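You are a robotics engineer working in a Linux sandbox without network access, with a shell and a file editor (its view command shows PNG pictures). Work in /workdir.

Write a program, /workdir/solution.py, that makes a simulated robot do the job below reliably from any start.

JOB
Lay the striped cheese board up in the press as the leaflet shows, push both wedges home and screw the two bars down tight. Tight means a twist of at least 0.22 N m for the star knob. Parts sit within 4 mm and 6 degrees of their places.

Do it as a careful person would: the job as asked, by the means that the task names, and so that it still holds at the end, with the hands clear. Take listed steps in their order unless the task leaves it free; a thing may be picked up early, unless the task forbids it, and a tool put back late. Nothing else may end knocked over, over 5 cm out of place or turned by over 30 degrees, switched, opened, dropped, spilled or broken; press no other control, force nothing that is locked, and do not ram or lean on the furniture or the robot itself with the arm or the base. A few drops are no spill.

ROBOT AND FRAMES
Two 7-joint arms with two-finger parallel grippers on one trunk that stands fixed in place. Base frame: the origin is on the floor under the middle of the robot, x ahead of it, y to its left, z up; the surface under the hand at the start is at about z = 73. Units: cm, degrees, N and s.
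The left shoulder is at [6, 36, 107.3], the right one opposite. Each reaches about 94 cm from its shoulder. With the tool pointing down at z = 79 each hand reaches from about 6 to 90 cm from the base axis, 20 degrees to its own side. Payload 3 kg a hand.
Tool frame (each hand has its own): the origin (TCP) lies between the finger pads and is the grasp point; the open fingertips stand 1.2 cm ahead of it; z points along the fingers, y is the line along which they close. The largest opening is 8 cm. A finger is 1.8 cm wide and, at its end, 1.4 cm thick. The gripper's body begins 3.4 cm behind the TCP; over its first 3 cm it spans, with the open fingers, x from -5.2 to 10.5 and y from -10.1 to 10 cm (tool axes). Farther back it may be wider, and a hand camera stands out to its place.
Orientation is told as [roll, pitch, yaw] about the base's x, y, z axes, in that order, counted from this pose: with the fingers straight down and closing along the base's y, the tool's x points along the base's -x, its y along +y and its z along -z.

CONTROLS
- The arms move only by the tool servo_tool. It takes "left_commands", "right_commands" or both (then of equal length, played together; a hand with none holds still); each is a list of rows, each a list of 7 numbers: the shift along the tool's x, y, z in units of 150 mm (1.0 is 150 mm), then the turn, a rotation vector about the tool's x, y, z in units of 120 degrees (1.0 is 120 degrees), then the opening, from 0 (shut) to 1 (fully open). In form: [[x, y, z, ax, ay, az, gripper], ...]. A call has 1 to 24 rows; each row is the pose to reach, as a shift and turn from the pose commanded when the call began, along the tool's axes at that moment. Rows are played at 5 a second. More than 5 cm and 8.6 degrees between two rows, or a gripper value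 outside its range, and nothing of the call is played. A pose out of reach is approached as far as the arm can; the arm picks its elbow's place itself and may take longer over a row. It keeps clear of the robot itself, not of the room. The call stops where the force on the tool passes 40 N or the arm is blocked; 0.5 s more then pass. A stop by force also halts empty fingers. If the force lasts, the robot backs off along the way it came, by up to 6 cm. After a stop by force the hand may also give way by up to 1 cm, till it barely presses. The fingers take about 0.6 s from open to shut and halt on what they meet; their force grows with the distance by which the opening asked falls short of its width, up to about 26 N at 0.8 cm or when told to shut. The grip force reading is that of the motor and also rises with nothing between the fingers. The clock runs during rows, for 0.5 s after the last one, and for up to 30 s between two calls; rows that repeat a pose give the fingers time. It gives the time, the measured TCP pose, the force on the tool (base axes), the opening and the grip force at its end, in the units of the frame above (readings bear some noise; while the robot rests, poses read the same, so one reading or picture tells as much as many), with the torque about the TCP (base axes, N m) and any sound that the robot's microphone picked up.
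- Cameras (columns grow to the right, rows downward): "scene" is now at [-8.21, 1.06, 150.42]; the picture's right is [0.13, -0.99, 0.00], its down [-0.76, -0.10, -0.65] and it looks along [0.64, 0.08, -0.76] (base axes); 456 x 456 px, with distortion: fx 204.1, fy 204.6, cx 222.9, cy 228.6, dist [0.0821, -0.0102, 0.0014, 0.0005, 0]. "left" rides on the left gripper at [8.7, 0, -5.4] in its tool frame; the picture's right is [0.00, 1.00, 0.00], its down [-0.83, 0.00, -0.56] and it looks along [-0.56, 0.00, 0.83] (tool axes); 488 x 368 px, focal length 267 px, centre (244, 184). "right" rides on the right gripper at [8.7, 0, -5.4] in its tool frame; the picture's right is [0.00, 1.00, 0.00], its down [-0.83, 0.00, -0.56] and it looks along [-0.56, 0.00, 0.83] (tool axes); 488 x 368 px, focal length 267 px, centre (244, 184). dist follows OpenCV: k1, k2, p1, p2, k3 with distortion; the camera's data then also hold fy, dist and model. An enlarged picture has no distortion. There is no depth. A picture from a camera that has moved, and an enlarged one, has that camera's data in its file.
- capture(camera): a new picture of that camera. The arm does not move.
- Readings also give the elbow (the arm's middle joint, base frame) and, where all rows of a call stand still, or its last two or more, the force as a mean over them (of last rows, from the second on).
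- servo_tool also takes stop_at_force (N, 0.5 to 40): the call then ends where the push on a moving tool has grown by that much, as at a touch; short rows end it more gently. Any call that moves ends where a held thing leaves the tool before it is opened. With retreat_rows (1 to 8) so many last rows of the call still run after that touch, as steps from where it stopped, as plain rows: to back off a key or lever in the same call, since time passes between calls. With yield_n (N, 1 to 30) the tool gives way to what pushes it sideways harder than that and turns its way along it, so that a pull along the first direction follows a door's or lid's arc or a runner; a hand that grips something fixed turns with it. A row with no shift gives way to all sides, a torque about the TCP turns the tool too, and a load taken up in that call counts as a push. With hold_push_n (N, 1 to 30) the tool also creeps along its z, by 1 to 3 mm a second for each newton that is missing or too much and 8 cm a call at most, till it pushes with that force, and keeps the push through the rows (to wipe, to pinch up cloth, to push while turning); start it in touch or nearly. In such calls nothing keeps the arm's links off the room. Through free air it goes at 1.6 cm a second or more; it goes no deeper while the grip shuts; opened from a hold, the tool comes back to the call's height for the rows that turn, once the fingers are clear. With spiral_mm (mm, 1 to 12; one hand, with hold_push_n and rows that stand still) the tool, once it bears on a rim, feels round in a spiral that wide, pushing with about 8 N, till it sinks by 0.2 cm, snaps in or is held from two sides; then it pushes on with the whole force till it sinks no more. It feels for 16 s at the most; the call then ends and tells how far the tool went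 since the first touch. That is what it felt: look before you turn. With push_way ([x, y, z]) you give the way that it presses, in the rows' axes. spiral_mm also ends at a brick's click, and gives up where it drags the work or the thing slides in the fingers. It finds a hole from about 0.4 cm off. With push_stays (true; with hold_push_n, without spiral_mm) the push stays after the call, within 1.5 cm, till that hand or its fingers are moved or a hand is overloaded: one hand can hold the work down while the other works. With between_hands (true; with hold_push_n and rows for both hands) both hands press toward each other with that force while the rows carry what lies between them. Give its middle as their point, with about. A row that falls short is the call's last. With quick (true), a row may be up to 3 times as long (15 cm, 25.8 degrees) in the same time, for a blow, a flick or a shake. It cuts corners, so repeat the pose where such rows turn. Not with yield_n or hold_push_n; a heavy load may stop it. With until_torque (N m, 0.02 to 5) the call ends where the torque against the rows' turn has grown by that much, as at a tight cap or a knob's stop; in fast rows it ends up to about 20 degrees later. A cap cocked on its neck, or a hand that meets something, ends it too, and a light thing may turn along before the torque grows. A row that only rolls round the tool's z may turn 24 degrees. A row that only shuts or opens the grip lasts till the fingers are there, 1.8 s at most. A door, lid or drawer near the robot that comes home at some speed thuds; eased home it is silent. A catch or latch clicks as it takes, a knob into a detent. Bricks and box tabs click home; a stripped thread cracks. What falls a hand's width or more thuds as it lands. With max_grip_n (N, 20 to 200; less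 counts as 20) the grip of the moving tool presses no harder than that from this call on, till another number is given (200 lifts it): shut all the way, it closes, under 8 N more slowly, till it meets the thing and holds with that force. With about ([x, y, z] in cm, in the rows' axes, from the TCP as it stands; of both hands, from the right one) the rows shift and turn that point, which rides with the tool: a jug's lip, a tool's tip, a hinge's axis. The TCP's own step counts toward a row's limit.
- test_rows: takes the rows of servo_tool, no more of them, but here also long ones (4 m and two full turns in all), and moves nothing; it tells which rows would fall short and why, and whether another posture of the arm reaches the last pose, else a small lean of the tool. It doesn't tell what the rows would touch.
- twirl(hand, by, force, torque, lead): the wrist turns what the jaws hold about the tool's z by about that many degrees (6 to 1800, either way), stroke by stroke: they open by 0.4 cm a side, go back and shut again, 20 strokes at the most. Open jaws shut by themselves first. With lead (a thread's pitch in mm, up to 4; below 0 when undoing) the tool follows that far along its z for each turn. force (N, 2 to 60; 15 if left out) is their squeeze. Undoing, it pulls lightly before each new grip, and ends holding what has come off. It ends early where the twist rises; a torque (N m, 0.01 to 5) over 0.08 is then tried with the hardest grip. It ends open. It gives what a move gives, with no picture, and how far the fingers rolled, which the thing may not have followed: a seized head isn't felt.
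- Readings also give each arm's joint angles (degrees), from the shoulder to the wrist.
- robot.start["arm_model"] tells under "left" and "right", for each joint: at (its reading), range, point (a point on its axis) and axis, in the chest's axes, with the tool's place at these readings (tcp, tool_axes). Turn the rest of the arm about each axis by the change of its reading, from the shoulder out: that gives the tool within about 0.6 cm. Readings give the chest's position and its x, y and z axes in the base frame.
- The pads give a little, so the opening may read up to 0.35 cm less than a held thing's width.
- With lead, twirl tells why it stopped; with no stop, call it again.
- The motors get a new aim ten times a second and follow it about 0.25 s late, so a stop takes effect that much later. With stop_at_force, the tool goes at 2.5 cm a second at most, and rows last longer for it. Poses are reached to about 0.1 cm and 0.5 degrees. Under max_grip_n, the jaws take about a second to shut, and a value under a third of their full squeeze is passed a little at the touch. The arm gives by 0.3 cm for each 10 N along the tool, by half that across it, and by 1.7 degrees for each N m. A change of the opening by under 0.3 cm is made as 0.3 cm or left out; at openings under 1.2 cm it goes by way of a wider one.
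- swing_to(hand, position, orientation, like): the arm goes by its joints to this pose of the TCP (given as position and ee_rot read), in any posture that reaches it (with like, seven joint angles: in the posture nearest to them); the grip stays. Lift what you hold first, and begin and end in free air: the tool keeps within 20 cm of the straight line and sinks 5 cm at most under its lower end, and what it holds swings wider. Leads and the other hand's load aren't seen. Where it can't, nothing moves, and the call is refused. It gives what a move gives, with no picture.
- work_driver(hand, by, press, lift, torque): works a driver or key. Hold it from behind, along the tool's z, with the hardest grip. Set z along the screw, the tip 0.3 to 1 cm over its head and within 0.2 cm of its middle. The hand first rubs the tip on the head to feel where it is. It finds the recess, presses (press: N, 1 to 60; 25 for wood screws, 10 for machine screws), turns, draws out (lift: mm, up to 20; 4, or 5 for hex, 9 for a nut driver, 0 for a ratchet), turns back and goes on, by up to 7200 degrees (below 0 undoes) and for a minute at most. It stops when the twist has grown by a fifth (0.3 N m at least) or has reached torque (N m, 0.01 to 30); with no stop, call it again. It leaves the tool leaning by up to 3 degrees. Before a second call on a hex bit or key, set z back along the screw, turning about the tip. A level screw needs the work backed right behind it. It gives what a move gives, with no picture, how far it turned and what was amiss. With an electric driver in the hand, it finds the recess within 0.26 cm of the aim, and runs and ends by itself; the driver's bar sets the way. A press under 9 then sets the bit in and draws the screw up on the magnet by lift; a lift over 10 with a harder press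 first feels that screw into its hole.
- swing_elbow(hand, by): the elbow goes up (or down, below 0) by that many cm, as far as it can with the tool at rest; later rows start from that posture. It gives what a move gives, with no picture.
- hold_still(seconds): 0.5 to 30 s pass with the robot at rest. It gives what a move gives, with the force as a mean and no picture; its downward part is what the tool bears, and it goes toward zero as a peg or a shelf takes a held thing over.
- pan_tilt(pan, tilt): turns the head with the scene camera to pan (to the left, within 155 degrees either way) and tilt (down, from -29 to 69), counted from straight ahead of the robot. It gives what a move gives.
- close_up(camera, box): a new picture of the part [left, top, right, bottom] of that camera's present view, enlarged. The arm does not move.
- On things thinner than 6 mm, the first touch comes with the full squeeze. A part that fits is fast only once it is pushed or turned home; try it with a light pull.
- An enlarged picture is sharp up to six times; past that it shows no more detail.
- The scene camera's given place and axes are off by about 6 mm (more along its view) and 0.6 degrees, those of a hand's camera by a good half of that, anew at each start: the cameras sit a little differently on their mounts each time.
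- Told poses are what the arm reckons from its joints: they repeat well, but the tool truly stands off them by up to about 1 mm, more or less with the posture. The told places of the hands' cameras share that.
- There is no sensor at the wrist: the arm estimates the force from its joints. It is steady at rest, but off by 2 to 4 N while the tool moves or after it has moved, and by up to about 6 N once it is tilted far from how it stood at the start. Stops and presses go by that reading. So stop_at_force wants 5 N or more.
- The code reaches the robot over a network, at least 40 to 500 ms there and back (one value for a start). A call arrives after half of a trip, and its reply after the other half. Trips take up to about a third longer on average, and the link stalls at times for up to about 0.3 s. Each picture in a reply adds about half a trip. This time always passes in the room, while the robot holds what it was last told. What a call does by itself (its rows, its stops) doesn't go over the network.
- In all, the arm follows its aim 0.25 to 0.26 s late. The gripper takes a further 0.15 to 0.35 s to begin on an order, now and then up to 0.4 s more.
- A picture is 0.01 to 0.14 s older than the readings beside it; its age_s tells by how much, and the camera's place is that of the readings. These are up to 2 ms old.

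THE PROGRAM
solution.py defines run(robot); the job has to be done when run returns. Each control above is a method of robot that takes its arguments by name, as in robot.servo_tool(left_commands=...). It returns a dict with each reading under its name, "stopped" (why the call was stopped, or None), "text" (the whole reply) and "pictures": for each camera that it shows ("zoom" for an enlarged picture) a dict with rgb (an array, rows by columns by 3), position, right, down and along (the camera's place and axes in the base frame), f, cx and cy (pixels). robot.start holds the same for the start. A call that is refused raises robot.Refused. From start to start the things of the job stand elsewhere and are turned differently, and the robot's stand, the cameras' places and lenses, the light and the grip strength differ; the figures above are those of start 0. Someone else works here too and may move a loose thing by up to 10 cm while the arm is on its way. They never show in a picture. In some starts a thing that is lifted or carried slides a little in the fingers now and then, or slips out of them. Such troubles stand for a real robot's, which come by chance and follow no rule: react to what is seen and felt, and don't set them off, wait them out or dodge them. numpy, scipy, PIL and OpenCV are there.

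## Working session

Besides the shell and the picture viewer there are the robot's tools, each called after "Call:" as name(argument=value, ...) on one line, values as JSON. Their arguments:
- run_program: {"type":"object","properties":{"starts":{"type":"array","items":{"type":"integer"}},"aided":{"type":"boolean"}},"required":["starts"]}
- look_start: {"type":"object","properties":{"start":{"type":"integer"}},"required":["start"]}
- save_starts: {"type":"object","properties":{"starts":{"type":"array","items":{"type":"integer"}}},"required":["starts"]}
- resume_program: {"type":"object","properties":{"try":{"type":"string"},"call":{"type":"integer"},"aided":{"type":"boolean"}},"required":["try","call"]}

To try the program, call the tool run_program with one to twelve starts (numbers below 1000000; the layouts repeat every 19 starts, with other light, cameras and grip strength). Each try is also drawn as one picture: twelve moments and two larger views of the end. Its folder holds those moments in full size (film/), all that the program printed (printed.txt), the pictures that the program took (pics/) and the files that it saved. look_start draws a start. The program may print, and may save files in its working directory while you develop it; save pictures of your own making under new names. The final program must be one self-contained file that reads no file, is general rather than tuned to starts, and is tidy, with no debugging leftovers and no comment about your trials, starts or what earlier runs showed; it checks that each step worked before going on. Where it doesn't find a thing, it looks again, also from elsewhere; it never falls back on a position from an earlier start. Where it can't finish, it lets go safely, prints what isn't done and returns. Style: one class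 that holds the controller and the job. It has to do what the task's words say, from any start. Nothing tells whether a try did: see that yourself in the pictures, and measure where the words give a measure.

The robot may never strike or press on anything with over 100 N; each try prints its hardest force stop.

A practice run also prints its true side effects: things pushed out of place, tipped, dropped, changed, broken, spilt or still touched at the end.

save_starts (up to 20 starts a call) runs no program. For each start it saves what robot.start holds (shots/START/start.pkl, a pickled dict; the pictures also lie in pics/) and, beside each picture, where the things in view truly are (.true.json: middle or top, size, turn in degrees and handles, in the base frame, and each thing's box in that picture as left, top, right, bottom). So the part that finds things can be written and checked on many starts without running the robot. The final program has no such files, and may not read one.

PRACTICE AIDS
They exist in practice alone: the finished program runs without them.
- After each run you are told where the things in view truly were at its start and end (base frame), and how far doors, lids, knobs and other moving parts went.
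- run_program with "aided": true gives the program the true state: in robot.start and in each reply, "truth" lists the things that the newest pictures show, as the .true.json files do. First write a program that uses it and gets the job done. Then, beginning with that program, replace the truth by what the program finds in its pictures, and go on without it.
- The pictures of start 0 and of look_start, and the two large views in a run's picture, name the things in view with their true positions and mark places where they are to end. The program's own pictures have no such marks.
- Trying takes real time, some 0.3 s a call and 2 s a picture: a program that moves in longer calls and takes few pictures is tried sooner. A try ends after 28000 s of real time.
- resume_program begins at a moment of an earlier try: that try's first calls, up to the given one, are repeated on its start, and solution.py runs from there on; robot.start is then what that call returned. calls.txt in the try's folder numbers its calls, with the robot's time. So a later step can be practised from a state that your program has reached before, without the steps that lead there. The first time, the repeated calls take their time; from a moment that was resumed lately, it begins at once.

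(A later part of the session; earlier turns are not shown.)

```bash
cd /workdir && cat src/00_head.py src/05_const.py src/10_geom.py src/20_shapes.py src/30_motion.py
```

```text
"""Lays up the striped cheese board in its press, wedges it and screws the two bars down.

Lengths are in cm, angles in degrees, poses are 4 x 4 matrices in the base frame. Parts are
found by fitting their drawn edges to the pictures of the hand cameras, which are first
calibrated on the press itself.
"""
import contextlib
import functools
import itertools
from collections import Counter
from types import SimpleNamespace as Record

import cv2
import numpy as np
from scipy.spatial import ConvexHull, cKDTree
from scipy.spatial.transform import Rotation

OTHER = {"left": "right", "right": "left"}
UP = np.array([0.0, 0.0, 1.0])
SIDE = {"left": 1, "right": -1}

# The robot.
FINGERS_DOWN = np.diag([-1.0, 1.0, -1.0])
CAMERA_MOUNT = np.array([[0, -0.8263, -0.5632, 8.7], [1, 0, 0, 0],
                         [0, -0.5632, 0.8263, -5.4], [0, 0, 0, 1]])
FINGERTIP = 1.22
WIDEST = 8.0
PAD_GIVE = 0.07
FOLDED, WRIST_REACH = 23.5, 71.6
MID_ROLL = -45
PARKED_JOINTS = [-22, -35, 0, 149, 0, 66, -22]

# The press, about the middle of its floor.
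FENCE = 11.2
PRESS_FOOT = 2.72
STUD_TOP = 5.2
STUDS = [(8.22, 12.27), (8.22, -12.27), (-8.22, 12.27), (-8.22, -12.27)]
LEAD = 1.25
RUN_DOWN = 1480
TWIST = 0.36

# How firmly a fit is held at its first pose, along and about the base axes.
FREE = (0, 0, 0, 0, 0, 0)
LEVEL = (0, 0, 0, 1e6, 1e6, 0)
SLIDING = (0, 0, 1e7, 1e6, 1e6, 0)
RESTING = (600, 600, 1e7, 1e6, 1e6, 20)
IN_FINGERS = (300, 3e3, 1e3, 1e3, 3, 100)
DAMPING = np.array([20, 20, 20, 0.05, 0.05, 0.05])
BENCH = 73.0
OVERHEAD = BENCH + 31

# The leaflet's order of the strips, from the plain rail to the pockets.
PATTERN = ["brown", "cream", "red", "cream", "orange", "brown",
           "orange", "cream", "red", "cream", "brown"]
COUNTS = Counter(PATTERN, wedge=2, bar=2, knob=4)
BEAMS = ("brown", "orange", "cream", "red", "bar")

# Upper faces in balanced light: log of the lightness L + 16, and a and b as shares of it.
TINTS = {"brown": (3.9, 0.15, 0.19), "orange": (4.27, 0.27, 0.49), "cream": (4.62, 0.0, 0.14),
         "red": (4.08, 0.59, 0.41), "bar": (4.47, 0.07, 0.27), "wedge": (4.19, 0.14, 0.39),
         "knob": (3.6, 0.02, -0.01)}
RAIL_COLOUR = np.array([207.0, 180.0, 142.0])
LEAST_SCORE = 0.36
SURE_SCORE = 0.58
CLEAR_SCORE = 0.7
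MOUNT_STIFFNESS = (500, 500, 200, 500, 500, 500)

def unit(v):
    return v / np.maximum(np.linalg.norm(v, axis=-1, keepdims=True), 1e-9)


def turn(vector):
    """Rotation matrix of a rotation vector in degrees."""
    return cv2.Rodrigues(np.radians(np.asarray(vector, float)))[0]


def turn_of(matrix):
    """Rotation vector, in degrees, of a rotation matrix or pose."""
    return Rotation.from_matrix(matrix[:3, :3]).as_rotvec(degrees=True)


def pose(place=(0, 0, 0), axes=None):
    result = np.eye(4)
    result[:3, 3] = place
    if axes is not None:
        result[:3, :3] = axes
    return result


def spin(vector):
    return pose(axes=turn(vector))


def inverse(frame):
    return pose(-frame[:3, :3].T @ frame[:3, 3], frame[:3, :3].T)


def carry(frame, points):
    """Points given in a frame, told in that frame's parent."""
    return np.asarray(points, float) @ frame[:3, :3].T + frame[:3, 3]


def raised(frame, height):
    return pose(UP * height) @ frame


def arccos(cosine):
    return np.degrees(np.arccos(np.clip(cosine, -1, 1)))


def angle_between(a, b):
    return arccos(unit(a) @ unit(b))


def swing(a, b):
    """The shortest rotation vector that takes one direction to another."""
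    return unit(np.cross(a, b)) * angle_between(a, b)


def turned(at, vector):
    """A pose turned on the spot by a rotation vector in its parent's axes."""
    return pose(at[:3, 3], turn(vector) @ at[:3, :3])


def close(a, b, distance, angle):
    """Whether two poses differ by less than a distance and an angle."""
    error = inverse(a) @ b
    return np.linalg.norm(error[:3, 3]) < distance and np.linalg.norm(turn_of(error)) < angle


def bearing(v):
    return np.degrees(np.arctan2(v[1], v[0]))


def wrap(angle, period=360):
    return (angle + period / 2) % period - period / 2


def corners(low, high):
    return np.array(list(itertools.product(*zip(low, high))), float)


def planes_of(points):
    """Faces (outward normal, offset) of the convex hull of some points."""
    return np.unique(ConvexHull(points).equations.round(5), axis=0)


def moved_planes(frame, planes):
    normals = planes[:, :3] @ frame[:3, :3].T
    return np.column_stack([normals, planes[:, 3] - normals @ frame[:3, 3]])


def circle(radius, count):
    angles = np.arange(count) * 2 * np.pi / count
    return np.column_stack([radius * np.cos(angles), radius * np.sin(angles)])


def edge_samples(a, b, one, other, spacing):
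    """Along an edge: each sample's point, half its extent and the normals of the two faces."""
    length = np.linalg.norm(b - a)
    count = int(max(round(length / spacing), min(4, round(length / 0.45)), 1))
    return [(a + (b - a) * (k + 0.5) / count, (b - a) / count / 2, one, other)
            for k in range(count)]


def polyhedron(points, spacing):
    """The convex shape with these corners."""
    planes, edges = planes_of(points), []
    touching = np.abs(points @ planes[:, :3].T + planes[:, 3]) < 1e-3
    for i, j in itertools.combinations(range(len(planes)), 2):
        ends = points[touching[:, i] & touching[:, j]]
        if len(ends) == 2:
            edges += edge_samples(*ends, planes[i, :3], planes[j, :3], spacing)
    return Record(edges=np.array(edges), solids=[planes], points=points)


def prism(outline, low, high, axes=(0, 1, 2), spacing=1.0):
    """An anticlockwise outline drawn out from low to high along the last of the axes."""
    ends = [np.column_stack([outline, np.full(len(outline), z)]) for z in (low, high)]
    sides = unit(np.cross(np.roll(ends[0], -1, 0) - ends[0], UP))
    edges = []
    for i, side in enumerate(sides):
        j = (i + 1) % len(sides)
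        for a, b, other in ((ends[0][i], ends[0][j], -UP), (ends[1][i], ends[1][j], UP),
                            (ends[0][i], ends[1][i], sides[i - 1])):
            edges += edge_samples(a, b, side, other, spacing)
    order = np.argsort(axes)
    points = np.vstack(ends)[:, order]
    return Record(edges=np.array(edges)[..., order], solids=[planes_of(points)], points=points)


def block(low, high, spacing=1.0):
    outline = [(low[0], low[1]), (high[0], low[1]), (high[0], high[1]), (low[0], high[1])]
    return prism(outline, low[2], high[2], spacing=spacing)


def joined(shapes):
    return Record(edges=np.vstack([s.edges for s in shapes]),
                  solids=[solid for s in shapes for solid in s.solids],
                  points=np.vstack([s.points for s in shapes]))


def hidden_by(planes, eye, points):
    """Which of the points a convex solid hides from the eye."""
    at_eye = planes[:, :3] @ eye + planes[:, 3] + 0.03
    slope = points @ planes[:, :3].T + planes[:, 3] + 0.03 - at_eye
    slope[np.abs(slope) < 1e-9] = 1e-9
    crossing = -at_eye / slope
    enter = np.where(slope < 0, crossing, 0).max(1)
    leave = np.where(slope > 0, crossing, 1).min(1)
    return np.maximum(enter, 0) < np.minimum(leave, 1)


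def project(view, points, camera=None):
    camera = view.camera if camera is None else camera
    local = (points - camera[:3, 3]) @ camera[:3, :3]
    return local[..., :2] / np.maximum(local[..., 2:], 0.05) * view.focal + view.centre


def pixels_per_cm(view, at):
    return view.focal / np.linalg.norm(view.camera[:3, 3] - at[:3, 3])


def rays(view, pixels):
    flat = (np.asarray(pixels, float) - view.centre) / view.focal
    return unit(np.concatenate([flat, np.ones_like(flat[..., :1])], -1) @ view.camera[:3, :3].T)


def on_level(view, pixels, height):
    ways, eye = rays(view, pixels), view.camera[:3, 3]
    return eye + ways * (height - eye[2]) / np.minimum(ways[..., 2:], -0.05)


def sample(image, pixels):
    """Values of an image at an array of pixels of any shape."""
    grid = np.asarray(pixels, np.float32)
    grid = grid.reshape(len(grid), -1, 2)
    values = cv2.remap(image, grid, None, cv2.INTER_LINEAR, borderMode=cv2.BORDER_REPLICATE)
    return values.reshape(pixels.shape[:-1] + image.shape[2:])


def mask_out(view, pixels):
    cv2.fillConvexPoly(view.free, cv2.convexHull(pixels.astype(np.int32)), 0)


def thinned(points, cell):
    """One of the points from each cell of a grid."""
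    cells = np.round(points / cell).astype(np.int64) @ (1 << 40, 1 << 20, 1)
    return points[np.unique(cells, return_index=True)[1]]


def off_lines(points, lines):
    """Distance of each point from each line, given by its two ends."""
    ways, offsets = lines[:, 1] - lines[:, 0], points[:, None] - lines[:, 0]
    shares = np.clip(np.sum(offsets * ways, 2) / np.sum(ways * ways, 1), 0, 1)
    return np.linalg.norm(offsets - shares[..., None] * ways, axis=2)


def room_below(planes, points, margins):
    """How far a convex solid, widened sideways by the margins, can sink onto the points."""
    slope = np.where(np.abs(planes[:, 2]) < 1e-6, 1e-6, planes[:, 2])
    widening = margins[:, None] * np.linalg.norm(planes[:, :2], axis=1)
    crossing = (widening - points @ planes[:, :3].T - planes[:, 3]) / slope
    enter, leave = crossing[:, slope < 0].max(1), crossing[:, slope > 0].min(1)
    return enter[enter < leave].min(initial=np.inf)


def levelled(at, within):
    """A pose with its z axis made plumb, if it is within so many degrees of that."""
    axis = at[:3, 2] * np.sign(at[2, 2])
    return turned(at, swing(axis, UP)) if angle_between(axis, UP) < within else at


def agreed(clouds, cell, votes):
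    """The points, one to a cell, that so many of the clouds have in common."""
    points = thinned(np.vstack(clouds), cell)
    near = [np.isfinite(cKDTree(cloud).query(points, distance_upper_bound=0.3 + cell / 2)[0])
            for cloud in clouds]
    return points[np.sum(near, 0) >= votes]

def press_shape():
    """The press about the middle of its floor: strips lie along x, the pockets are at -y."""
    shapes = [prism([(-13.66, 0), (-10.76, 0), (-11.03, 1.95), (-13.66, 1.95)],
                    -12.45, 12.45, (1, 2, 0)),
              block((-12.45, FENCE, 0), (12.45, 13.64, 1.88)),
              block((11.14, -10.76, 0), (12.45, FENCE, 1.02)),
              block((-12.45, -10.76, 0), (-11.14, FENCE, 0.53))]
    shapes += [block((x - 0.22, -11.05, 0), (x + 0.22, -10, 1.85)) for x in (-5.4, -1.2, 1.2, 5.4)]
    shapes += [prism(circle(0.37, 12) + stud, 1.9, STUD_TOP - 0.1, spacing=0.4) for stud in STUDS]
    press = joined(shapes + [block((-12.45, -13.64, -2.2), (12.45, 13.64, 0))])
    floor = [(x, y, 0) for x in range(-10, 11) for y in range(-10, 11)]
    press.skin = np.vstack([press.edges[:, 0], press.points, floor])
    x, y, z = np.abs(press.edges[:, 0].T)
    press.edges = press.edges[(z > 0.05) | ((x < 12) & (y < 13))]
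    return press


def part_shape(body, half, look_alikes, twins, stances, ups, offset, depth, ends=()):
    """A loose part.

    In its look-alike poses it is hard to tell from itself, in its twin poses it serves as well.
    A stance is a frame in which it can be taken from above, across y. It lies still with any of
    its ups pointing up. The offset and depth tell how far from its middle and how far below its
    top the fingertips should take it.
    """
    edges = body.edges[:, 0]
    skin = thinned(np.vstack([body.points, edges, edges * (1, 0, 1), edges * (1, 1, 0)]), 0.5)
    return Record(**vars(body), skin=skin, hull=planes_of(corners(-np.array(half), half)),
                  half=np.array(half), look_alikes=look_alikes, twins=twins, stances=stances,
                  ups=np.array(ups), offset=offset, depth=depth, ends=ends)


def bore(radius, x, z):
    """Edge samples round the mouth of a hole in the upper or lower face of a part."""
    edges = prism(circle(radius, 10)[::-1] + (x, 0), -abs(z), abs(z)).edges
    return edges[np.isclose(edges[:, 0, 2], z)]


def beam_shape(size, offset, holes=()):
    """A strip or bar lies along x; the edges at its two ends tell it from other long things."""
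    half = np.array(size) / 2
    beam = block(-half, half, 1.3)
    mouths = [bore(0.47, x, z) for x in holes for z in (-half[2], half[2])]
    beam.edges = np.vstack([beam.edges] + mouths)
    crosswise = beam.edges[np.abs(beam.edges[:, 1, 0]) < 0.3]
    ends = [Record(solids=beam.solids, edges=crosswise[crosswise[:, 0, 0] * way > 0])
            for way in (-1, 1)]
    stances = [frame for frame in QUARTER_TURNS if frame[0, 0]]
    twins = [frame for frame in stances if frame[1, 1] or half[1] == half[2]]
    ups = [frame[:3, 2] for frame in stances]
    look_alikes = [pose(), spin((90, 0, 0))]
    return part_shape(beam, half, look_alikes, twins, stances, ups, offset, 1.7, ends)


def wedge_shape():
    """The wedge stands on its thin, chamfered end; its sloped face looks along +x."""
    layers = ((-1.55, 1.55, 1.8, 2.3), (-1.55, 0.9, 1.8, -2.0), (-1.35, 0.66, 1.6, -2.3))
    wedge = polyhedron(np.array([(x, y, z) for back, front, half, z in layers
                                 for x in (back, front) for y in (-half, half)]), 0.55)
    core = pose((-0.17, 0, 0), turn((0, 4.1, 0)))
    look_alikes = [core @ frame @ inverse(core) for frame in QUARTER_TURNS if frame[2, 2]]
    ups = [-face[:3] for face in wedge.solids[0] if np.abs(face[:3]).max() > 0.95]
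    return part_shape(wedge, (1.55, 1.8, 2.3), look_alikes, [pose()], QUARTER_TURNS, ups, 0, 1.9)


def knob_shape():
    """The knob stands on its hub, with a lobe along x."""
    star = circle(1, 36) * (1.8 + 0.185 * np.cos(np.arange(36) * np.pi / 3))[:, None]
    head = prism(star, 0.08, 0.98, spacing=2)
    head.solids = prism(circle(1.6, 12), 0.08, 0.98).solids
    head.edges = head.edges[np.abs(head.edges[:, 1, 2]) < 0.01]
    knob = joined([head, prism(circle(0.9, 12), -1.15, 0.08)])
    knob.edges = np.vstack([knob.edges, bore(0.39, 0, -1.15)])
    twins = [spin(UP * yaw) for yaw in range(0, 360, 60)]
    stances = [spin(UP * yaw) @ spin((0, pitch, 0)) for pitch in range(0, 360, 90)
               for yaw in range(0, 360, 30 if pitch % 180 else 60)]
    look_alikes = [pose(), pose(1.06 * UP, turn((180, 0, 0)))]
    ups = [UP, -UP] + [turn(UP * yaw) @ turn((roll, 0, 0)) @ UP
                       for roll in (51, 72, 93) for yaw in range(0, 360, 30)]
    return part_shape(knob, (1.9, 1.78, 1.15), look_alikes, twins, stances, ups, 0, 1.5)


def hand_pieces(opening):
    """Corners, in the tool's frame, of the convex pieces of a hand: four of fingers, then more."""
    def slabs(*layers):
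        return np.vstack([corners((-x, low, z), (x, high, z)) for x, low, high, z in layers])

    pad = opening / 2
    finger = [slabs((0.9, pad, pad + 1.4, FINGERTIP), (0.9, pad, pad + 1.4, -0.6)),
              slabs((1, pad + 0.6, pad + 1.4, -0.6), (1.1, pad + 0.6, pad + 2.55, -2.6),
                    (1.1, pad + 0.6, pad + 2.55, -3.4))]
    return finger + [piece * (1, -1, 1) for piece in finger] + [
        slabs((1.6, -9.2, 9.2, -3.4), (2.2, -10.2, 10.2, -4.6), (3, -10.4, 10.4, -10.5)),
        corners((-5.4, -2, -8.5), (-2, 2, -4.3)),
        np.array([(x, y, z) for y in (-2.2, 2.2) for x, z in (
            (3, -9), (7.4, -6), (9.7, -4.7), (11.4, -7.2), (11.4, -9), (3, -13))]),
        prism(circle(4.9, 8), -17, -10.5).points, prism(circle(8, 8), -31, -17).points]


@functools.lru_cache(None)
def hand_shape(opening):
    pieces = hand_pieces(opening)
    return Record(solids=[(piece, planes_of(piece)) for piece in pieces],
                  fingers=np.vstack(pieces[:4]), body=np.vstack(pieces[4:7]))


QUARTER_TURNS = [pose(axes=axes) for axes in Rotation.create_group("O").as_matrix().round()]
PRESS = press_shape()
WIDE, NARROW = beam_shape((22, 2.2, 2.2), 4.5), beam_shape((22, 1.4, 2.2), 4.5)
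BAR = beam_shape((27.2, 2.6, 2.4), 6.2, holes=(-12.27, 12.27))
WEDGE, KNOB = wedge_shape(), knob_shape()
SHAPES = {"brown": WIDE, "orange": WIDE, "cream": NARROW, "red": NARROW,
          "bar": BAR, "wedge": WEDGE, "knob": KNOB}

class CheeseBoardJob:
    """Controls both arms and does the job."""

    def __init__(self, robot):
        self.robot = robot
        self.reading = robot.start
        self.opening = {hand: min(robot.start[hand + "_gripper_width"], WIDEST) for hand in SIDE}
        chest = pose(robot.start["chest position"], np.transpose(robot.start["chest axes"]))
        self.shoulder = {hand: carry(chest, (6, 36 * side, 0)) for hand, side in SIDE.items()}
        self.whole_picture = {hand: robot.capture(camera=hand)["pictures"][hand] for hand in SIDE}
        self.mount_error = {}
        self.balance = {}
        self.press = self.ground = self.ground_tree = self.far_edge = self.clutter = None
        self.decoys = np.zeros((0, 3))
        self.loose, self.seated = [], []
        self.held = self.stray = self.lost = None
        self.chance = np.random.default_rng(0)

    # ---------------------------------------------------------------- moving

    def tool(self, hand):
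        axes = Rotation.from_euler("xyz", self.reading[hand + "_ee_rot"], degrees=True)
        return pose(self.reading[hand + "_position"], axes.as_matrix() @ FINGERS_DOWN)

    def width(self, hand):
        return self.reading[hand + "_gripper_width"]

    def force(self, hand):
        return np.array(self.reading[hand + "_force"])

    @staticmethod
    def hand_pose(place, yaw, lean=(0, 0, 0)):
        """Fingers down, turned by yaw, then leant by a level rotation vector."""
        return pose(place, turn(lean) @ turn(UP * yaw) @ FINGERS_DOWN)

    def heading(self, hand, tool, near=MID_ROLL):
        """A pose's yaw, unwound as the last joint has to take it, its lean and that joint."""
        lean = swing(-UP, tool[:3, 2])
        yaw = bearing(-turn(-lean) @ tool[:3, 0])
        outward = bearing(tool[:3, 3] - 20.7 * tool[:3, 2] - self.shoulder[hand])
        joint = wrap(SIDE[hand] * (yaw - outward) - near) + near
        return outward + SIDE[hand] * joint, lean, joint

    def winding(self, hand, tool):
        """How far a pose takes the last joint from the middle of its range."""
        return abs(self.heading(hand, tool)[2] - MID_ROLL)

    def stretch(self, hand, tool):
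        """How far the wrist has to be from the shoulder for a pose."""
        flange = tool[:3, 3] - 20.7 * tool[:3, 2] - self.shoulder[hand]
        along = flange @ tool[:3, 2]
        return np.hypot(along, np.linalg.norm(flange - along * tool[:3, 2]) - 8.8)

    def line(self, hand, start, goal, step=4.0):
        """Poses from start to goal, a row apart; a wide turn goes the way the last joint can."""
        roll = self.reading[hand + "_joint angles"][6]
        yaw_a, lean_a, joint = self.heading(hand, start, roll)
        shift = goal[:3, 3] - start[:3, 3]
        slight = close(raised(start, shift[2]), goal, 15, 30)
        yaw_b, lean_b, _ = self.heading(hand, goal, joint if slight else MID_ROLL)
        angle = abs(yaw_b - yaw_a) + np.linalg.norm(lean_b - lean_a)
        count = 1 + int(max(np.linalg.norm(shift) / step, angle / min(8.4, 6 + step / 2, 6 * step)))
        return [self.hand_pose(start[:3, 3] + shift * k, yaw_a + (yaw_b - yaw_a) * k,
                               lean_a + (lean_b - lean_a) * k)
                for k in np.arange(1, count + 1) / count]

    def play(self, hand, poses, **options):
        """Runs through the poses; False if the robot stopped or fell short on the way."""
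        while poses:
            poses = self.line(hand, self.tool(hand), poses[0], 4.8) + poses[1:]
            now, poses = poses[:24], poses[24:]
            steps = [inverse(self.tool(hand)) @ goal for goal in now]
            rows = [np.r_[s[:3, 3] / 15, turn_of(s) / 120, self.opening[hand] / WIDEST].tolist()
                    for s in steps]
            self.reading = self.robot.servo_tool(**{hand + "_commands": rows}, **options)
            if self.reading["stopped"] or not close(self.tool(hand), now[-1], 1.0, 3):
                return False
        return True

    def move(self, hand, goal, step=4.0, **options):
        return self.play(hand, self.line(hand, self.tool(hand), goal, step), **options)

    def settle(self, hand, goal):
        """Goes to a pose in free air and takes out what error is left."""
        for _ in range(3):
            if not close(self.tool(hand), goal, 0.04, 0.18):
                self.move(hand, goal, 1.5)
        if not close(self.tool(hand), goal, 0.3, 1.5):
            raise InterruptedError(f"the {hand} arm falls short")

    def jaws(self, hand, opening, **options):
        self.opening[hand] = float(np.clip(opening, 0, WIDEST))
        self.play(hand, [self.tool(hand)] * 3, **options)

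    def rest(self, hand, goal):
        """Goes to a pose in free air and waits for the picture to stand still."""
        return self.play(hand, self.line(hand, self.tool(hand), goal) + [goal])

    def within_reach(self, hand, tool, spare=2.0):
        """The pose, moved toward the shoulder or away from it as far as it has to be."""
        inward = unit((self.shoulder[hand] - tool[:3, 3]) * (1, 1, 0))
        stretch = self.stretch(hand, tool)
        return pose(inward * (stretch - np.clip(stretch, FOLDED + spare, WRIST_REACH - spare))) @ tool
```

```bash
cd /workdir && cat src/70_job.py src/89_dev.py src/90_run.py
```

```text
    # ---------------------------------------------------------------- putting in place

    def placing(self, hand, grasp, step):
        """The tool's pose that lands a part so gripped for its step, or None if there is none."""
        if (not grasp.trusted or step.kind == "knob" and abs(grasp.grip[0, 3]) > 0.3
                or step.kind == "wedge" and abs(grasp.grip[1, 1]) < 0.95):
            return None
        tools = [self.press @ step.landing @ twin @ inverse(grasp.grip)
                 for twin in SHAPES[step.kind].twins]
        tools = [tool for tool in tools if angle_between(tool[:3, 2], -UP) < step.lean]
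        for tool in sorted(tools, key=lambda tool: self.winding(hand, tool)):
            if self.comfortable(hand, tool) and self.headroom(
                    tool, grasp.width + 0.4, self.obstacles(tool[:3, 3], 22), 0.4) > -0.35:
                return tool
        return None

    def place_press(self, at):
        for part in self.seated:
            part.at = at @ inverse(self.press) @ part.at
        self.press = at

    def look_at_press(self, hand, also=()):
        """Finds the press anew, since it stands loose; gives the two views."""
        views = self.look_twice(hand, carry(self.press, corners((-12, -13, 0), (12, 13, 3))),
                                (0, 7, 0))
        for span, yaws in ((1.2, (-1.5, 0, 1.5)), (11, range(-30, 31, 3))):
            blockers = self.solids(self.seated + list(also))[5:] if span < 2 else ()
            guesses = [turned(self.press, UP * yaw) for yaw in yaws]
            at = self.hunt(views, PRESS, guesses, (span, span, 0), 0.2 + span / 40, 1, blockers)[0]
            at = self.fit(views, PRESS, at, 0.3, SLIDING, blockers)
            self.log("press", hand, at[:3, 3], turn_of(at)[2], self.support(views, PRESS, at, blockers))  # DEV
            if self.support(views, PRESS, at, blockers) > LEAST_SCORE:
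                self.place_press(at)
                break
        return views

    def aim(self, step):
        """Holds the part near its landing and measures both; gives the tool's pose there."""
        held, views = self.held, []
        above = raised(self.placing(held.hand, held, step), step.clear + 1.5)
        for aside in (-4.5, 4.5) if step.kind == "bar" else (0,):
            go = self.hover if aside else self.travel
            go(held.hand, above @ pose((0, aside, 0)))
            views.append(self.regard_load())
            load = carry(self.tool(held.hand) @ held.grip, 1.06 * held.part.shape.skin)
            ahead = carry(inverse(views[-1].camera), load)[:, 2] > 1
            mask_out(views[-1], project(views[-1], load[ahead]))
        blockers = self.solids(self.seated)[5:]
        fits = [self.fit(views, PRESS, at, 0.25, RESTING, blockers) for at in [self.press]
                + self.hunt(views, PRESS, [self.press], (0.5, 0.5, 0), 0.1, 1, blockers)]
        at = max(fits, key=lambda at: self.support(views, PRESS, at, blockers) + 0.03 * (at is fits[0]))
        self.log("aim", held.hand, (at - self.press)[:3, 3], turn_of(at)[2], self.support(views, PRESS, at, blockers), at is fits[0])  # DEV
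        if self.support(views, PRESS, at, blockers) > 0.3:
            self.place_press(at)
        else:
            self.look_at_press(OTHER[held.hand])
        return self.placing(held.hand, held, step)

    def set_down(self, step):
        """Feels the held part down onto its landing, each further time a little beside it."""
        held, hand, tool = self.held, self.held.hand, self.aim(step)
        if tool is None:
            return
        nudge = np.array(step.nudges[step.tries % len(step.nudges)])
        step.tries += 1
        tool = turned(pose(self.press[:3, :2] @ nudge[:2]) @ tool, UP * nudge[2])
        if np.linalg.norm((tool - self.tool(hand))[:2, 3]) > 1.5:
            self.travel(hand, raised(tool, step.clear + 1.5))
        self.settle(hand, raised(tool, step.clear + 1))
        self.touch(hand, raised(tool, -0.4), 5, 0.25)
        short = self.tool(hand)[2, 3] - tool[2, 3]
        self.log("down", short, (self.tool(hand) - tool)[:2, 3], self.force(hand), self.reading["stopped"] and self.reading["stopped"][25:70])  # DEV
        before = held.grip
        if held.part.shape.ends or self.width(hand) < 0.8:
            self.regard_load()
        if (short > 0.5 or abs(turn_of(held.grip @ inverse(before))[1]) > 2
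                or step.kind == "knob" and not self.start_thread(hand)):
            self.move(hand, raised(self.tool(hand), step.clear + 1.5 - short), 1.0)
            held.trusted = step.tries % 4 > 0
            return
        held.part.at = self.tool(hand) @ held.grip
        if step.kind != "knob":
            self.let_go(hand, 0.55)
        self.finish(hand, held.part, step)

    def on_track(self, part, step):
        """Whether a part lies rightly turned between its landing and its seat."""
        at = inverse(self.press) @ part.at
        offset = (at - step.seat)[:3, 3]
        if step.kind == "knob":
            return np.linalg.norm(offset[:2]) < 0.8 and abs(offset[2]) < 1 and at[2, 2] > 0.85
        track = np.array([[step.seat[:3, 3], step.landing[:3, 3] + 0.01]])
        return (off_lines(at[None, :3, 3], track).min() < (0.7 if step.kind == "bar" else 0.35)
                and any(close(step.seat, at @ twin, 3, 10) for twin in part.shape.twins))

    def pose_at_press(self, hand, place):
        """A hand, this one if it can, and its pose at a place in the press, closing along x."""
        for hand, yaw in itertools.product((hand, OTHER[hand]), (-90, 90)):
            tool = self.press @ self.hand_pose(place, yaw * SIDE[hand])
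            if self.comfortable(hand, tool):
                return hand, tool
        raise RuntimeError("the press is out of reach")

    def push_strip(self, hand, step):
        """Slides a strip against the others with the flanks of both fingers."""
        flank = SHAPES[step.kind].half[1] + 0.9
        begin, end = max(step.landing[1, 3] - flank - 0.5, -9.65), step.seat[1, 3] - flank
        hand, tool = self.pose_at_press(hand, (0, begin, FINGERTIP + 0.5))
        way = self.press[:3, 1]
        self.opening[hand] = 5.2
        self.travel(hand, raised(tool, 4))
        self.settle(hand, raised(tool, 2.2))
        self.touch(hand, tool, 7, 0.45)
        tool = self.tool(hand)
        self.touch(hand, pose(way * (end - begin + 0.12)) @ tool, 6, 0.25)
        self.log("pushed", hand, carry(inverse(self.press), self.tool(hand)[:3, 3]) - (0, end, 1.72), self.force(hand), bool(self.reading["stopped"]))  # DEV
        eased = pose(-0.25 * way) @ self.tool(hand)
        self.play(hand, [eased] + self.line(hand, eased, raised(eased, 4), 1.5))

    def press_wedge(self, hand, step):
        """Pushes a wedge down with the shut fingers till it sinks no more."""
        hand, tool = self.pose_at_press(hand, step.seat[:3, 3] + UP * (WEDGE.half[2] + FINGERTIP))
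        self.opening[hand] = 0
        self.travel(hand, raised(tool, 3.5))
        self.touch(hand, tool, 5, 0.25)
        for force in (20, 30, 30, 30):
            height = self.tool(hand)[2, 3]
            self.play(hand, [self.tool(hand)] * 10, hold_push_n=force)
            self.log("wedge", force, (self.tool(hand) - tool)[:3, 3], self.force(hand))  # DEV
            if force == 30 and height - self.tool(hand)[2, 3] < 0.08:
                break
        self.move(hand, raised(tool, 5), 1.0)

    def start_thread(self, hand):
        """Turns the held knob a little way down its stud; True if it then withstands a pull."""
        start = self.tool(hand)
        axis = pose((start @ self.held.grip)[:3, 3])
        self.play(hand, [axis @ spin(-UP * angle) @ inverse(axis) @ start
                         for angle in (0, *range(0, 121, 8))], hold_push_n=5)
        self.log("started", (self.tool(hand) - start)[:3, 3], self.force(hand), self.reading["stopped"])  # DEV
        self.move(hand, raised(self.tool(hand), 0.15), 0.1)
        start = self.tool(hand); self.log("eased", self.force(hand))  # DEV
        holds = self.touch(hand, raised(self.tool(hand), 1.4), 6, 0.07)
        self.log("pulled", holds, (self.tool(hand) - start)[:3, 3], self.force(hand), self.reading["stopped"])  # DEV
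        return holds and self.width(hand) > 3

    def screw(self, hand, angle, squeeze):
        """Turns the knob between the fingers and leaves it; gives by how much if it came tight."""
        self.held, rolled = None, 0
        for _ in range(4):
            self.reading = self.robot.twirl(hand=hand, by=min(angle - rolled, 1000), force=squeeze,
                                            torque=TWIST, lead=LEAD)
            rolled += self.reading["fingers rolled"]
            self.log("twirl", self.reading["fingers rolled"], carry(inverse(self.press), self.tool(hand)[:3, 3]), self.reading[hand + "_joint angles"][2], self.reading["stopped"])  # DEV
            if self.reading["stopped"] or rolled > angle - 40:
                break
        tight = "torque" in (self.reading["stopped"] or "")
        self.jaws(hand, 5.4)
        self.move(hand, raised(self.tool(hand), 4), 1.0)
        return rolled if tight else None

    def tighten(self, step):
        """Takes a knob on its stud by two flats and turns it tight; gives by how much it went."""
        hand, part = self.nearest_hand(self.press @ step.seat), step.part
        self.straighten(hand)
        part.at = pose((self.press @ step.seat)[:3, 3])
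        if self.inspect(part) < 0.3 or not self.on_track(part, step):
            self.look_at_press(hand)
            part.at = self.press @ step.seat
        tool = min((self.hand_pose(np.r_[part.at[:2, 3], (self.press @ step.seat)[2, 3] + 0.8],
                                   bearing(part.at[:3, 0]) + yaw) for yaw in range(0, 360, 60)),
                   key=lambda tool: self.winding(hand, tool))
        self.opening[hand] = 5.4
        self.travel(hand, raised(tool, 3.5))
        self.settle(hand, raised(tool, 3))
        self.touch(hand, tool, 7, 0.45)
        if self.tool(hand)[2, 3] > tool[2, 3] + 0.6:
            self.move(hand, raised(tool, 4), 1.0)
            raise InterruptedError("the fingers find no room round a knob")
        return self.screw(hand, 2 * RUN_DOWN, 30)

    def go_round_knobs(self, steps):
        """Tightens the knobs in turn till none gives any more, since each loads its neighbour."""
        firm = 0
        for step in steps * 6:
            try:
                give = self.tighten(step)
            except (InterruptedError, self.robot.Refused) as trouble:
                print(f"Trying again: {trouble}")
                give = None
            firm = firm + 1 if give is not None and give < 45 else 0
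            if firm == len(steps):
                return
        raise RuntimeError("a knob does not stay tight")

    def finish(self, hand, part, step):
        """Takes a landed part the rest of its way, then looks whether it sits in its seat."""
        self.lost = step.part = part
        part.at = self.press @ step.landing
        self.loose.append(part)
        try:
            if step.kind == "knob" and self.held:
                self.screw(hand, RUN_DOWN, 15)
            elif step.kind == "knob":
                self.tighten(step)
            elif step.kind == "wedge":
                self.press_wedge(hand, step)
            elif step.kind != "bar":
                self.push_strip(hand, step)
            part.at = self.press @ step.seat
            hand = min(SIDE, key=lambda hand: np.linalg.norm((self.tool(hand) - part.at)[:3, 3]))
            views = self.look_at_press(hand, [part])
        finally:
            self.loose.pop()
        part.at = self.press @ step.seat
        found = self.refound(views, part)
        self.log("confirm", step.kind, (found.at - part.at)[:3, 3], turn_of(inverse(part.at) @ found.at), found.score, self.truth_error(part))  # DEV
        if found.score < 0.3:
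            return
        self.lost = None
        offset = (found.at - part.at)[:3, 3] * (UP if step.kind in ("bar", "knob") else 1)
        if self.on_track(found, step) and np.linalg.norm(offset) < 0.35:
            self.seated.append(part)
            step.done = True
        else:
            self.loose.append(found)
            self.stray = found

    # ---------------------------------------------------------------- the job

    @staticmethod
    def plan():
        """The leaflet's steps: where in the press each part is set down, and where it ends."""
        def step(kind, seat, beside, clear, lean, nudges, depth=None):
            return Record(kind=kind, seat=seat, landing=pose(beside) @ seat, clear=clear, lean=lean,
                          nudges=[(0, 0, 0)] * 2 + nudges, depth=depth or SHAPES[kind].depth,
                          tries=0, part=None, done=False)

        along = [(x, 0, 0) for x in (0.12, -0.12, 0.24, -0.24)]
        around = [(x, y, 0) for radius in (0.12, 0.22, 0.32)
                  for x, y in circle(radius, 4)[[0, 2, 1, 3]]]
        edges = FENCE - np.cumsum([2 * SHAPES[kind].half[1] for kind in PATTERN])
        seats = [pose(SHAPES[kind].half * (0, 1, 1) + (0, edge, 0))
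                 for kind, edge in zip(PATTERN, edges)]
        steps = [step(kind, seat, (0, -1.9, 0), 2.4, 14, along)
                 for kind, seat in zip(PATTERN[:-1], seats)]
        steps += [step(PATTERN[-1], seats[-1], (0, -0.25, 0.75), 1.9, 4, along, 0.75)]
        steps += [step("wedge", pose((x, -9.8, 2.3), turn(UP * -90)), UP * 1.5, 1.2, 26, along)
                  for x in (3.3, -3.3)]
        steps += [step("bar", pose((x, 0, 3.4), turn(UP * 90)), UP * 0, 3.5, 14,
                       [(0, 0, 0.4), (0, 0, -0.4)] + around) for x, _ in STUDS[::2]]
        steps += [step("knob", pose((*STUDS[k], 5.75)), UP * 0.62, 0.7, 5, around)
                  for k in range(4)]
        return steps

    def advance(self, step):
        """Does the next thing that brings a step nearer to its end."""
        self.log("joints", *[np.round(self.reading[h + "_joint angles"][:3]) for h in SIDE])  # DEV
        if self.held:
            if self.placing(self.held.hand, self.held, step) is None:
                self.change_grip(step)
            else:
                self.set_down(step)
        elif self.lost or not self.lying(step.kind):
            self.search_again(step.kind, self.lost.at if self.lost else self.press)
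            if not self.lying(step.kind):
                raise RuntimeError(f"no {step.kind} is to be found")
            on_press = [part for part in self.lying(step.kind) if self.over_press(part.at)]
            self.lost, self.stray = None, on_press[0] if on_press else None
        else:
            self.take_up(step)

    def carry_out(self, step):
        self.log("STEP", step.kind, step.seat[:3, 3])  # DEV
        troubled = False
        for _ in range(45):
            try:
                for hand in SIDE if troubled or not self.held else ():
                    self.straighten(hand)
                troubled = False
                self.advance(step)
            except (InterruptedError, self.robot.Refused) as trouble:
                print(f"Trying again: {trouble}")
                self.log("TROUBLE", trouble)  # DEV
                troubled = True
            if self.held and self.width(self.held.hand) < 0.8:
                self.lost, self.lost.at = self.held.part, self.tool(self.held.hand)
                self.held = None
            if step.done:
                self.checkpoint()  # DEV
                return
            if self.reading["t"] > TIME_CAP: break  # DEV
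        raise RuntimeError(f"a {step.kind} will not go to its place")

    def clear_hands(self):
        """Lowers what is held till it rests, lets go and parks both hands."""
        if self.held:
            hand = self.held.hand
            self.touch(hand, raised(self.tool(hand), BENCH - self.tool(hand)[2, 3]), 6, 0.5)
            self.let_go(hand)
        for hand in SIDE if self.clutter is not None else ():
            with contextlib.suppress(InterruptedError):
                self.park(hand)

    def run(self):
        steps = self.plan()
        try:
            if not self.restore(steps):  # DEV
                self.get_to_know_bench()
            self.checkpoint()  # DEV
            for step in steps:
                if step.done or len(self.seated) >= STOP_AFTER or not WANTED(self, step): continue  # DEV
                self.carry_out(step)
            if len(self.seated) == 19:  # DEV
                self.go_round_knobs(steps[-4:])
        except (RuntimeError, InterruptedError, self.robot.Refused) as trouble:
            left = Counter(step.kind for step in steps if not step.done)
            print(f"Stopped: {trouble}. Not in place: {dict(left)}")
        self.clear_hands()

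    def log(self, *what):  # DEV
        print("%.0f" % self.reading["t"], *[np.round(w, 2) if isinstance(w, (float, np.floating, np.ndarray)) else w for w in what], file=open("log.txt", "a"))  # DEV

    def truth_error(self, part):  # DEV
        things = [t for t in getattr(self.robot, "last_truth", None) or () if part.kind in t["name"].split()]  # DEV
        if not things: return ""  # DEV
        t = min(things, key=lambda t: np.linalg.norm(part.at[:3, 3] - t["centre"]))  # DEV
        return "ERR %s yaw %s tilt %s" % (np.round(part.at[:3, 3] - t["centre"], 2), t["yaw"], t["tilt"])  # DEV

    def checkpoint(self):  # DEV
        import pickle  # DEV
        slim = lambda parts: [(p.kind, p.at, p.score) for p in parts]  # DEV
        state = {k: getattr(self, k) for k in ("mount_error", "balance", "press", "ground", "far_edge", "clutter", "decoys")}  # DEV
        pickle.dump((state, slim(self.loose), slim(self.seated)), open("state%d.pkl" % len(self.seated), "wb"))  # DEV
        self.log("CHECKPOINT", len(self.seated), "call", self.robot.calls)  # DEV

    def restore(self, steps):  # DEV
        if not STATE: return False  # DEV
        import pickle, base64, zlib  # DEV
        state, loose, seated = pickle.loads(zlib.decompress(base64.b64decode(STATE)))  # DEV
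        vars(self).update(state); self.ground = np.float64(self.ground); self.clutter = np.float64(self.clutter); self.ground_tree = cKDTree(self.ground[:, :2])  # DEV
        self.loose, self.seated = ([Record(kind=k, shape=SHAPES[k], at=at, score=s, misses=0, visits=0) for k, at, s in parts] for parts in (loose, seated))  # DEV
        for step in steps[:len(seated)]: step.done = True  # DEV
        return True  # DEV


class Spy:  # DEV
    def __init__(self, robot): self.robot, self.calls, self.last_truth, self.start, self.Refused = robot, 0, None, robot.start, robot.Refused  # DEV
    def __getattr__(self, name):  # DEV
        def call(**options):  # DEV
            reply = getattr(self.robot, name)(**options); self.calls += 1  # DEV
            if name in ("capture", "close_up"): self.last_truth = reply.get("truth")  # DEV
            odd = {k: str(v)[:110] for k, v in reply.items() if k not in self.start and not any(w in k for w in ("truth", "rolled", "strokes", "mean", "allow", "taken"))}  # DEV
            if odd or "limit" in str(reply.get("stopped")): print("   call", self.calls, odd, reply.get("stopped"), file=open("log.txt", "a"))  # DEV
            return reply  # DEV
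        return call  # DEV
STATE, STOP_AFTER, TIME_CAP, WANTED = None, 99, 3300, lambda job, step: True  # DEV
def run(robot):
    np.set_printoptions(precision=2, suppress=True, linewidth=200); robot = Spy(robot)  # DEV
    CheeseBoardJob(robot).run()
```

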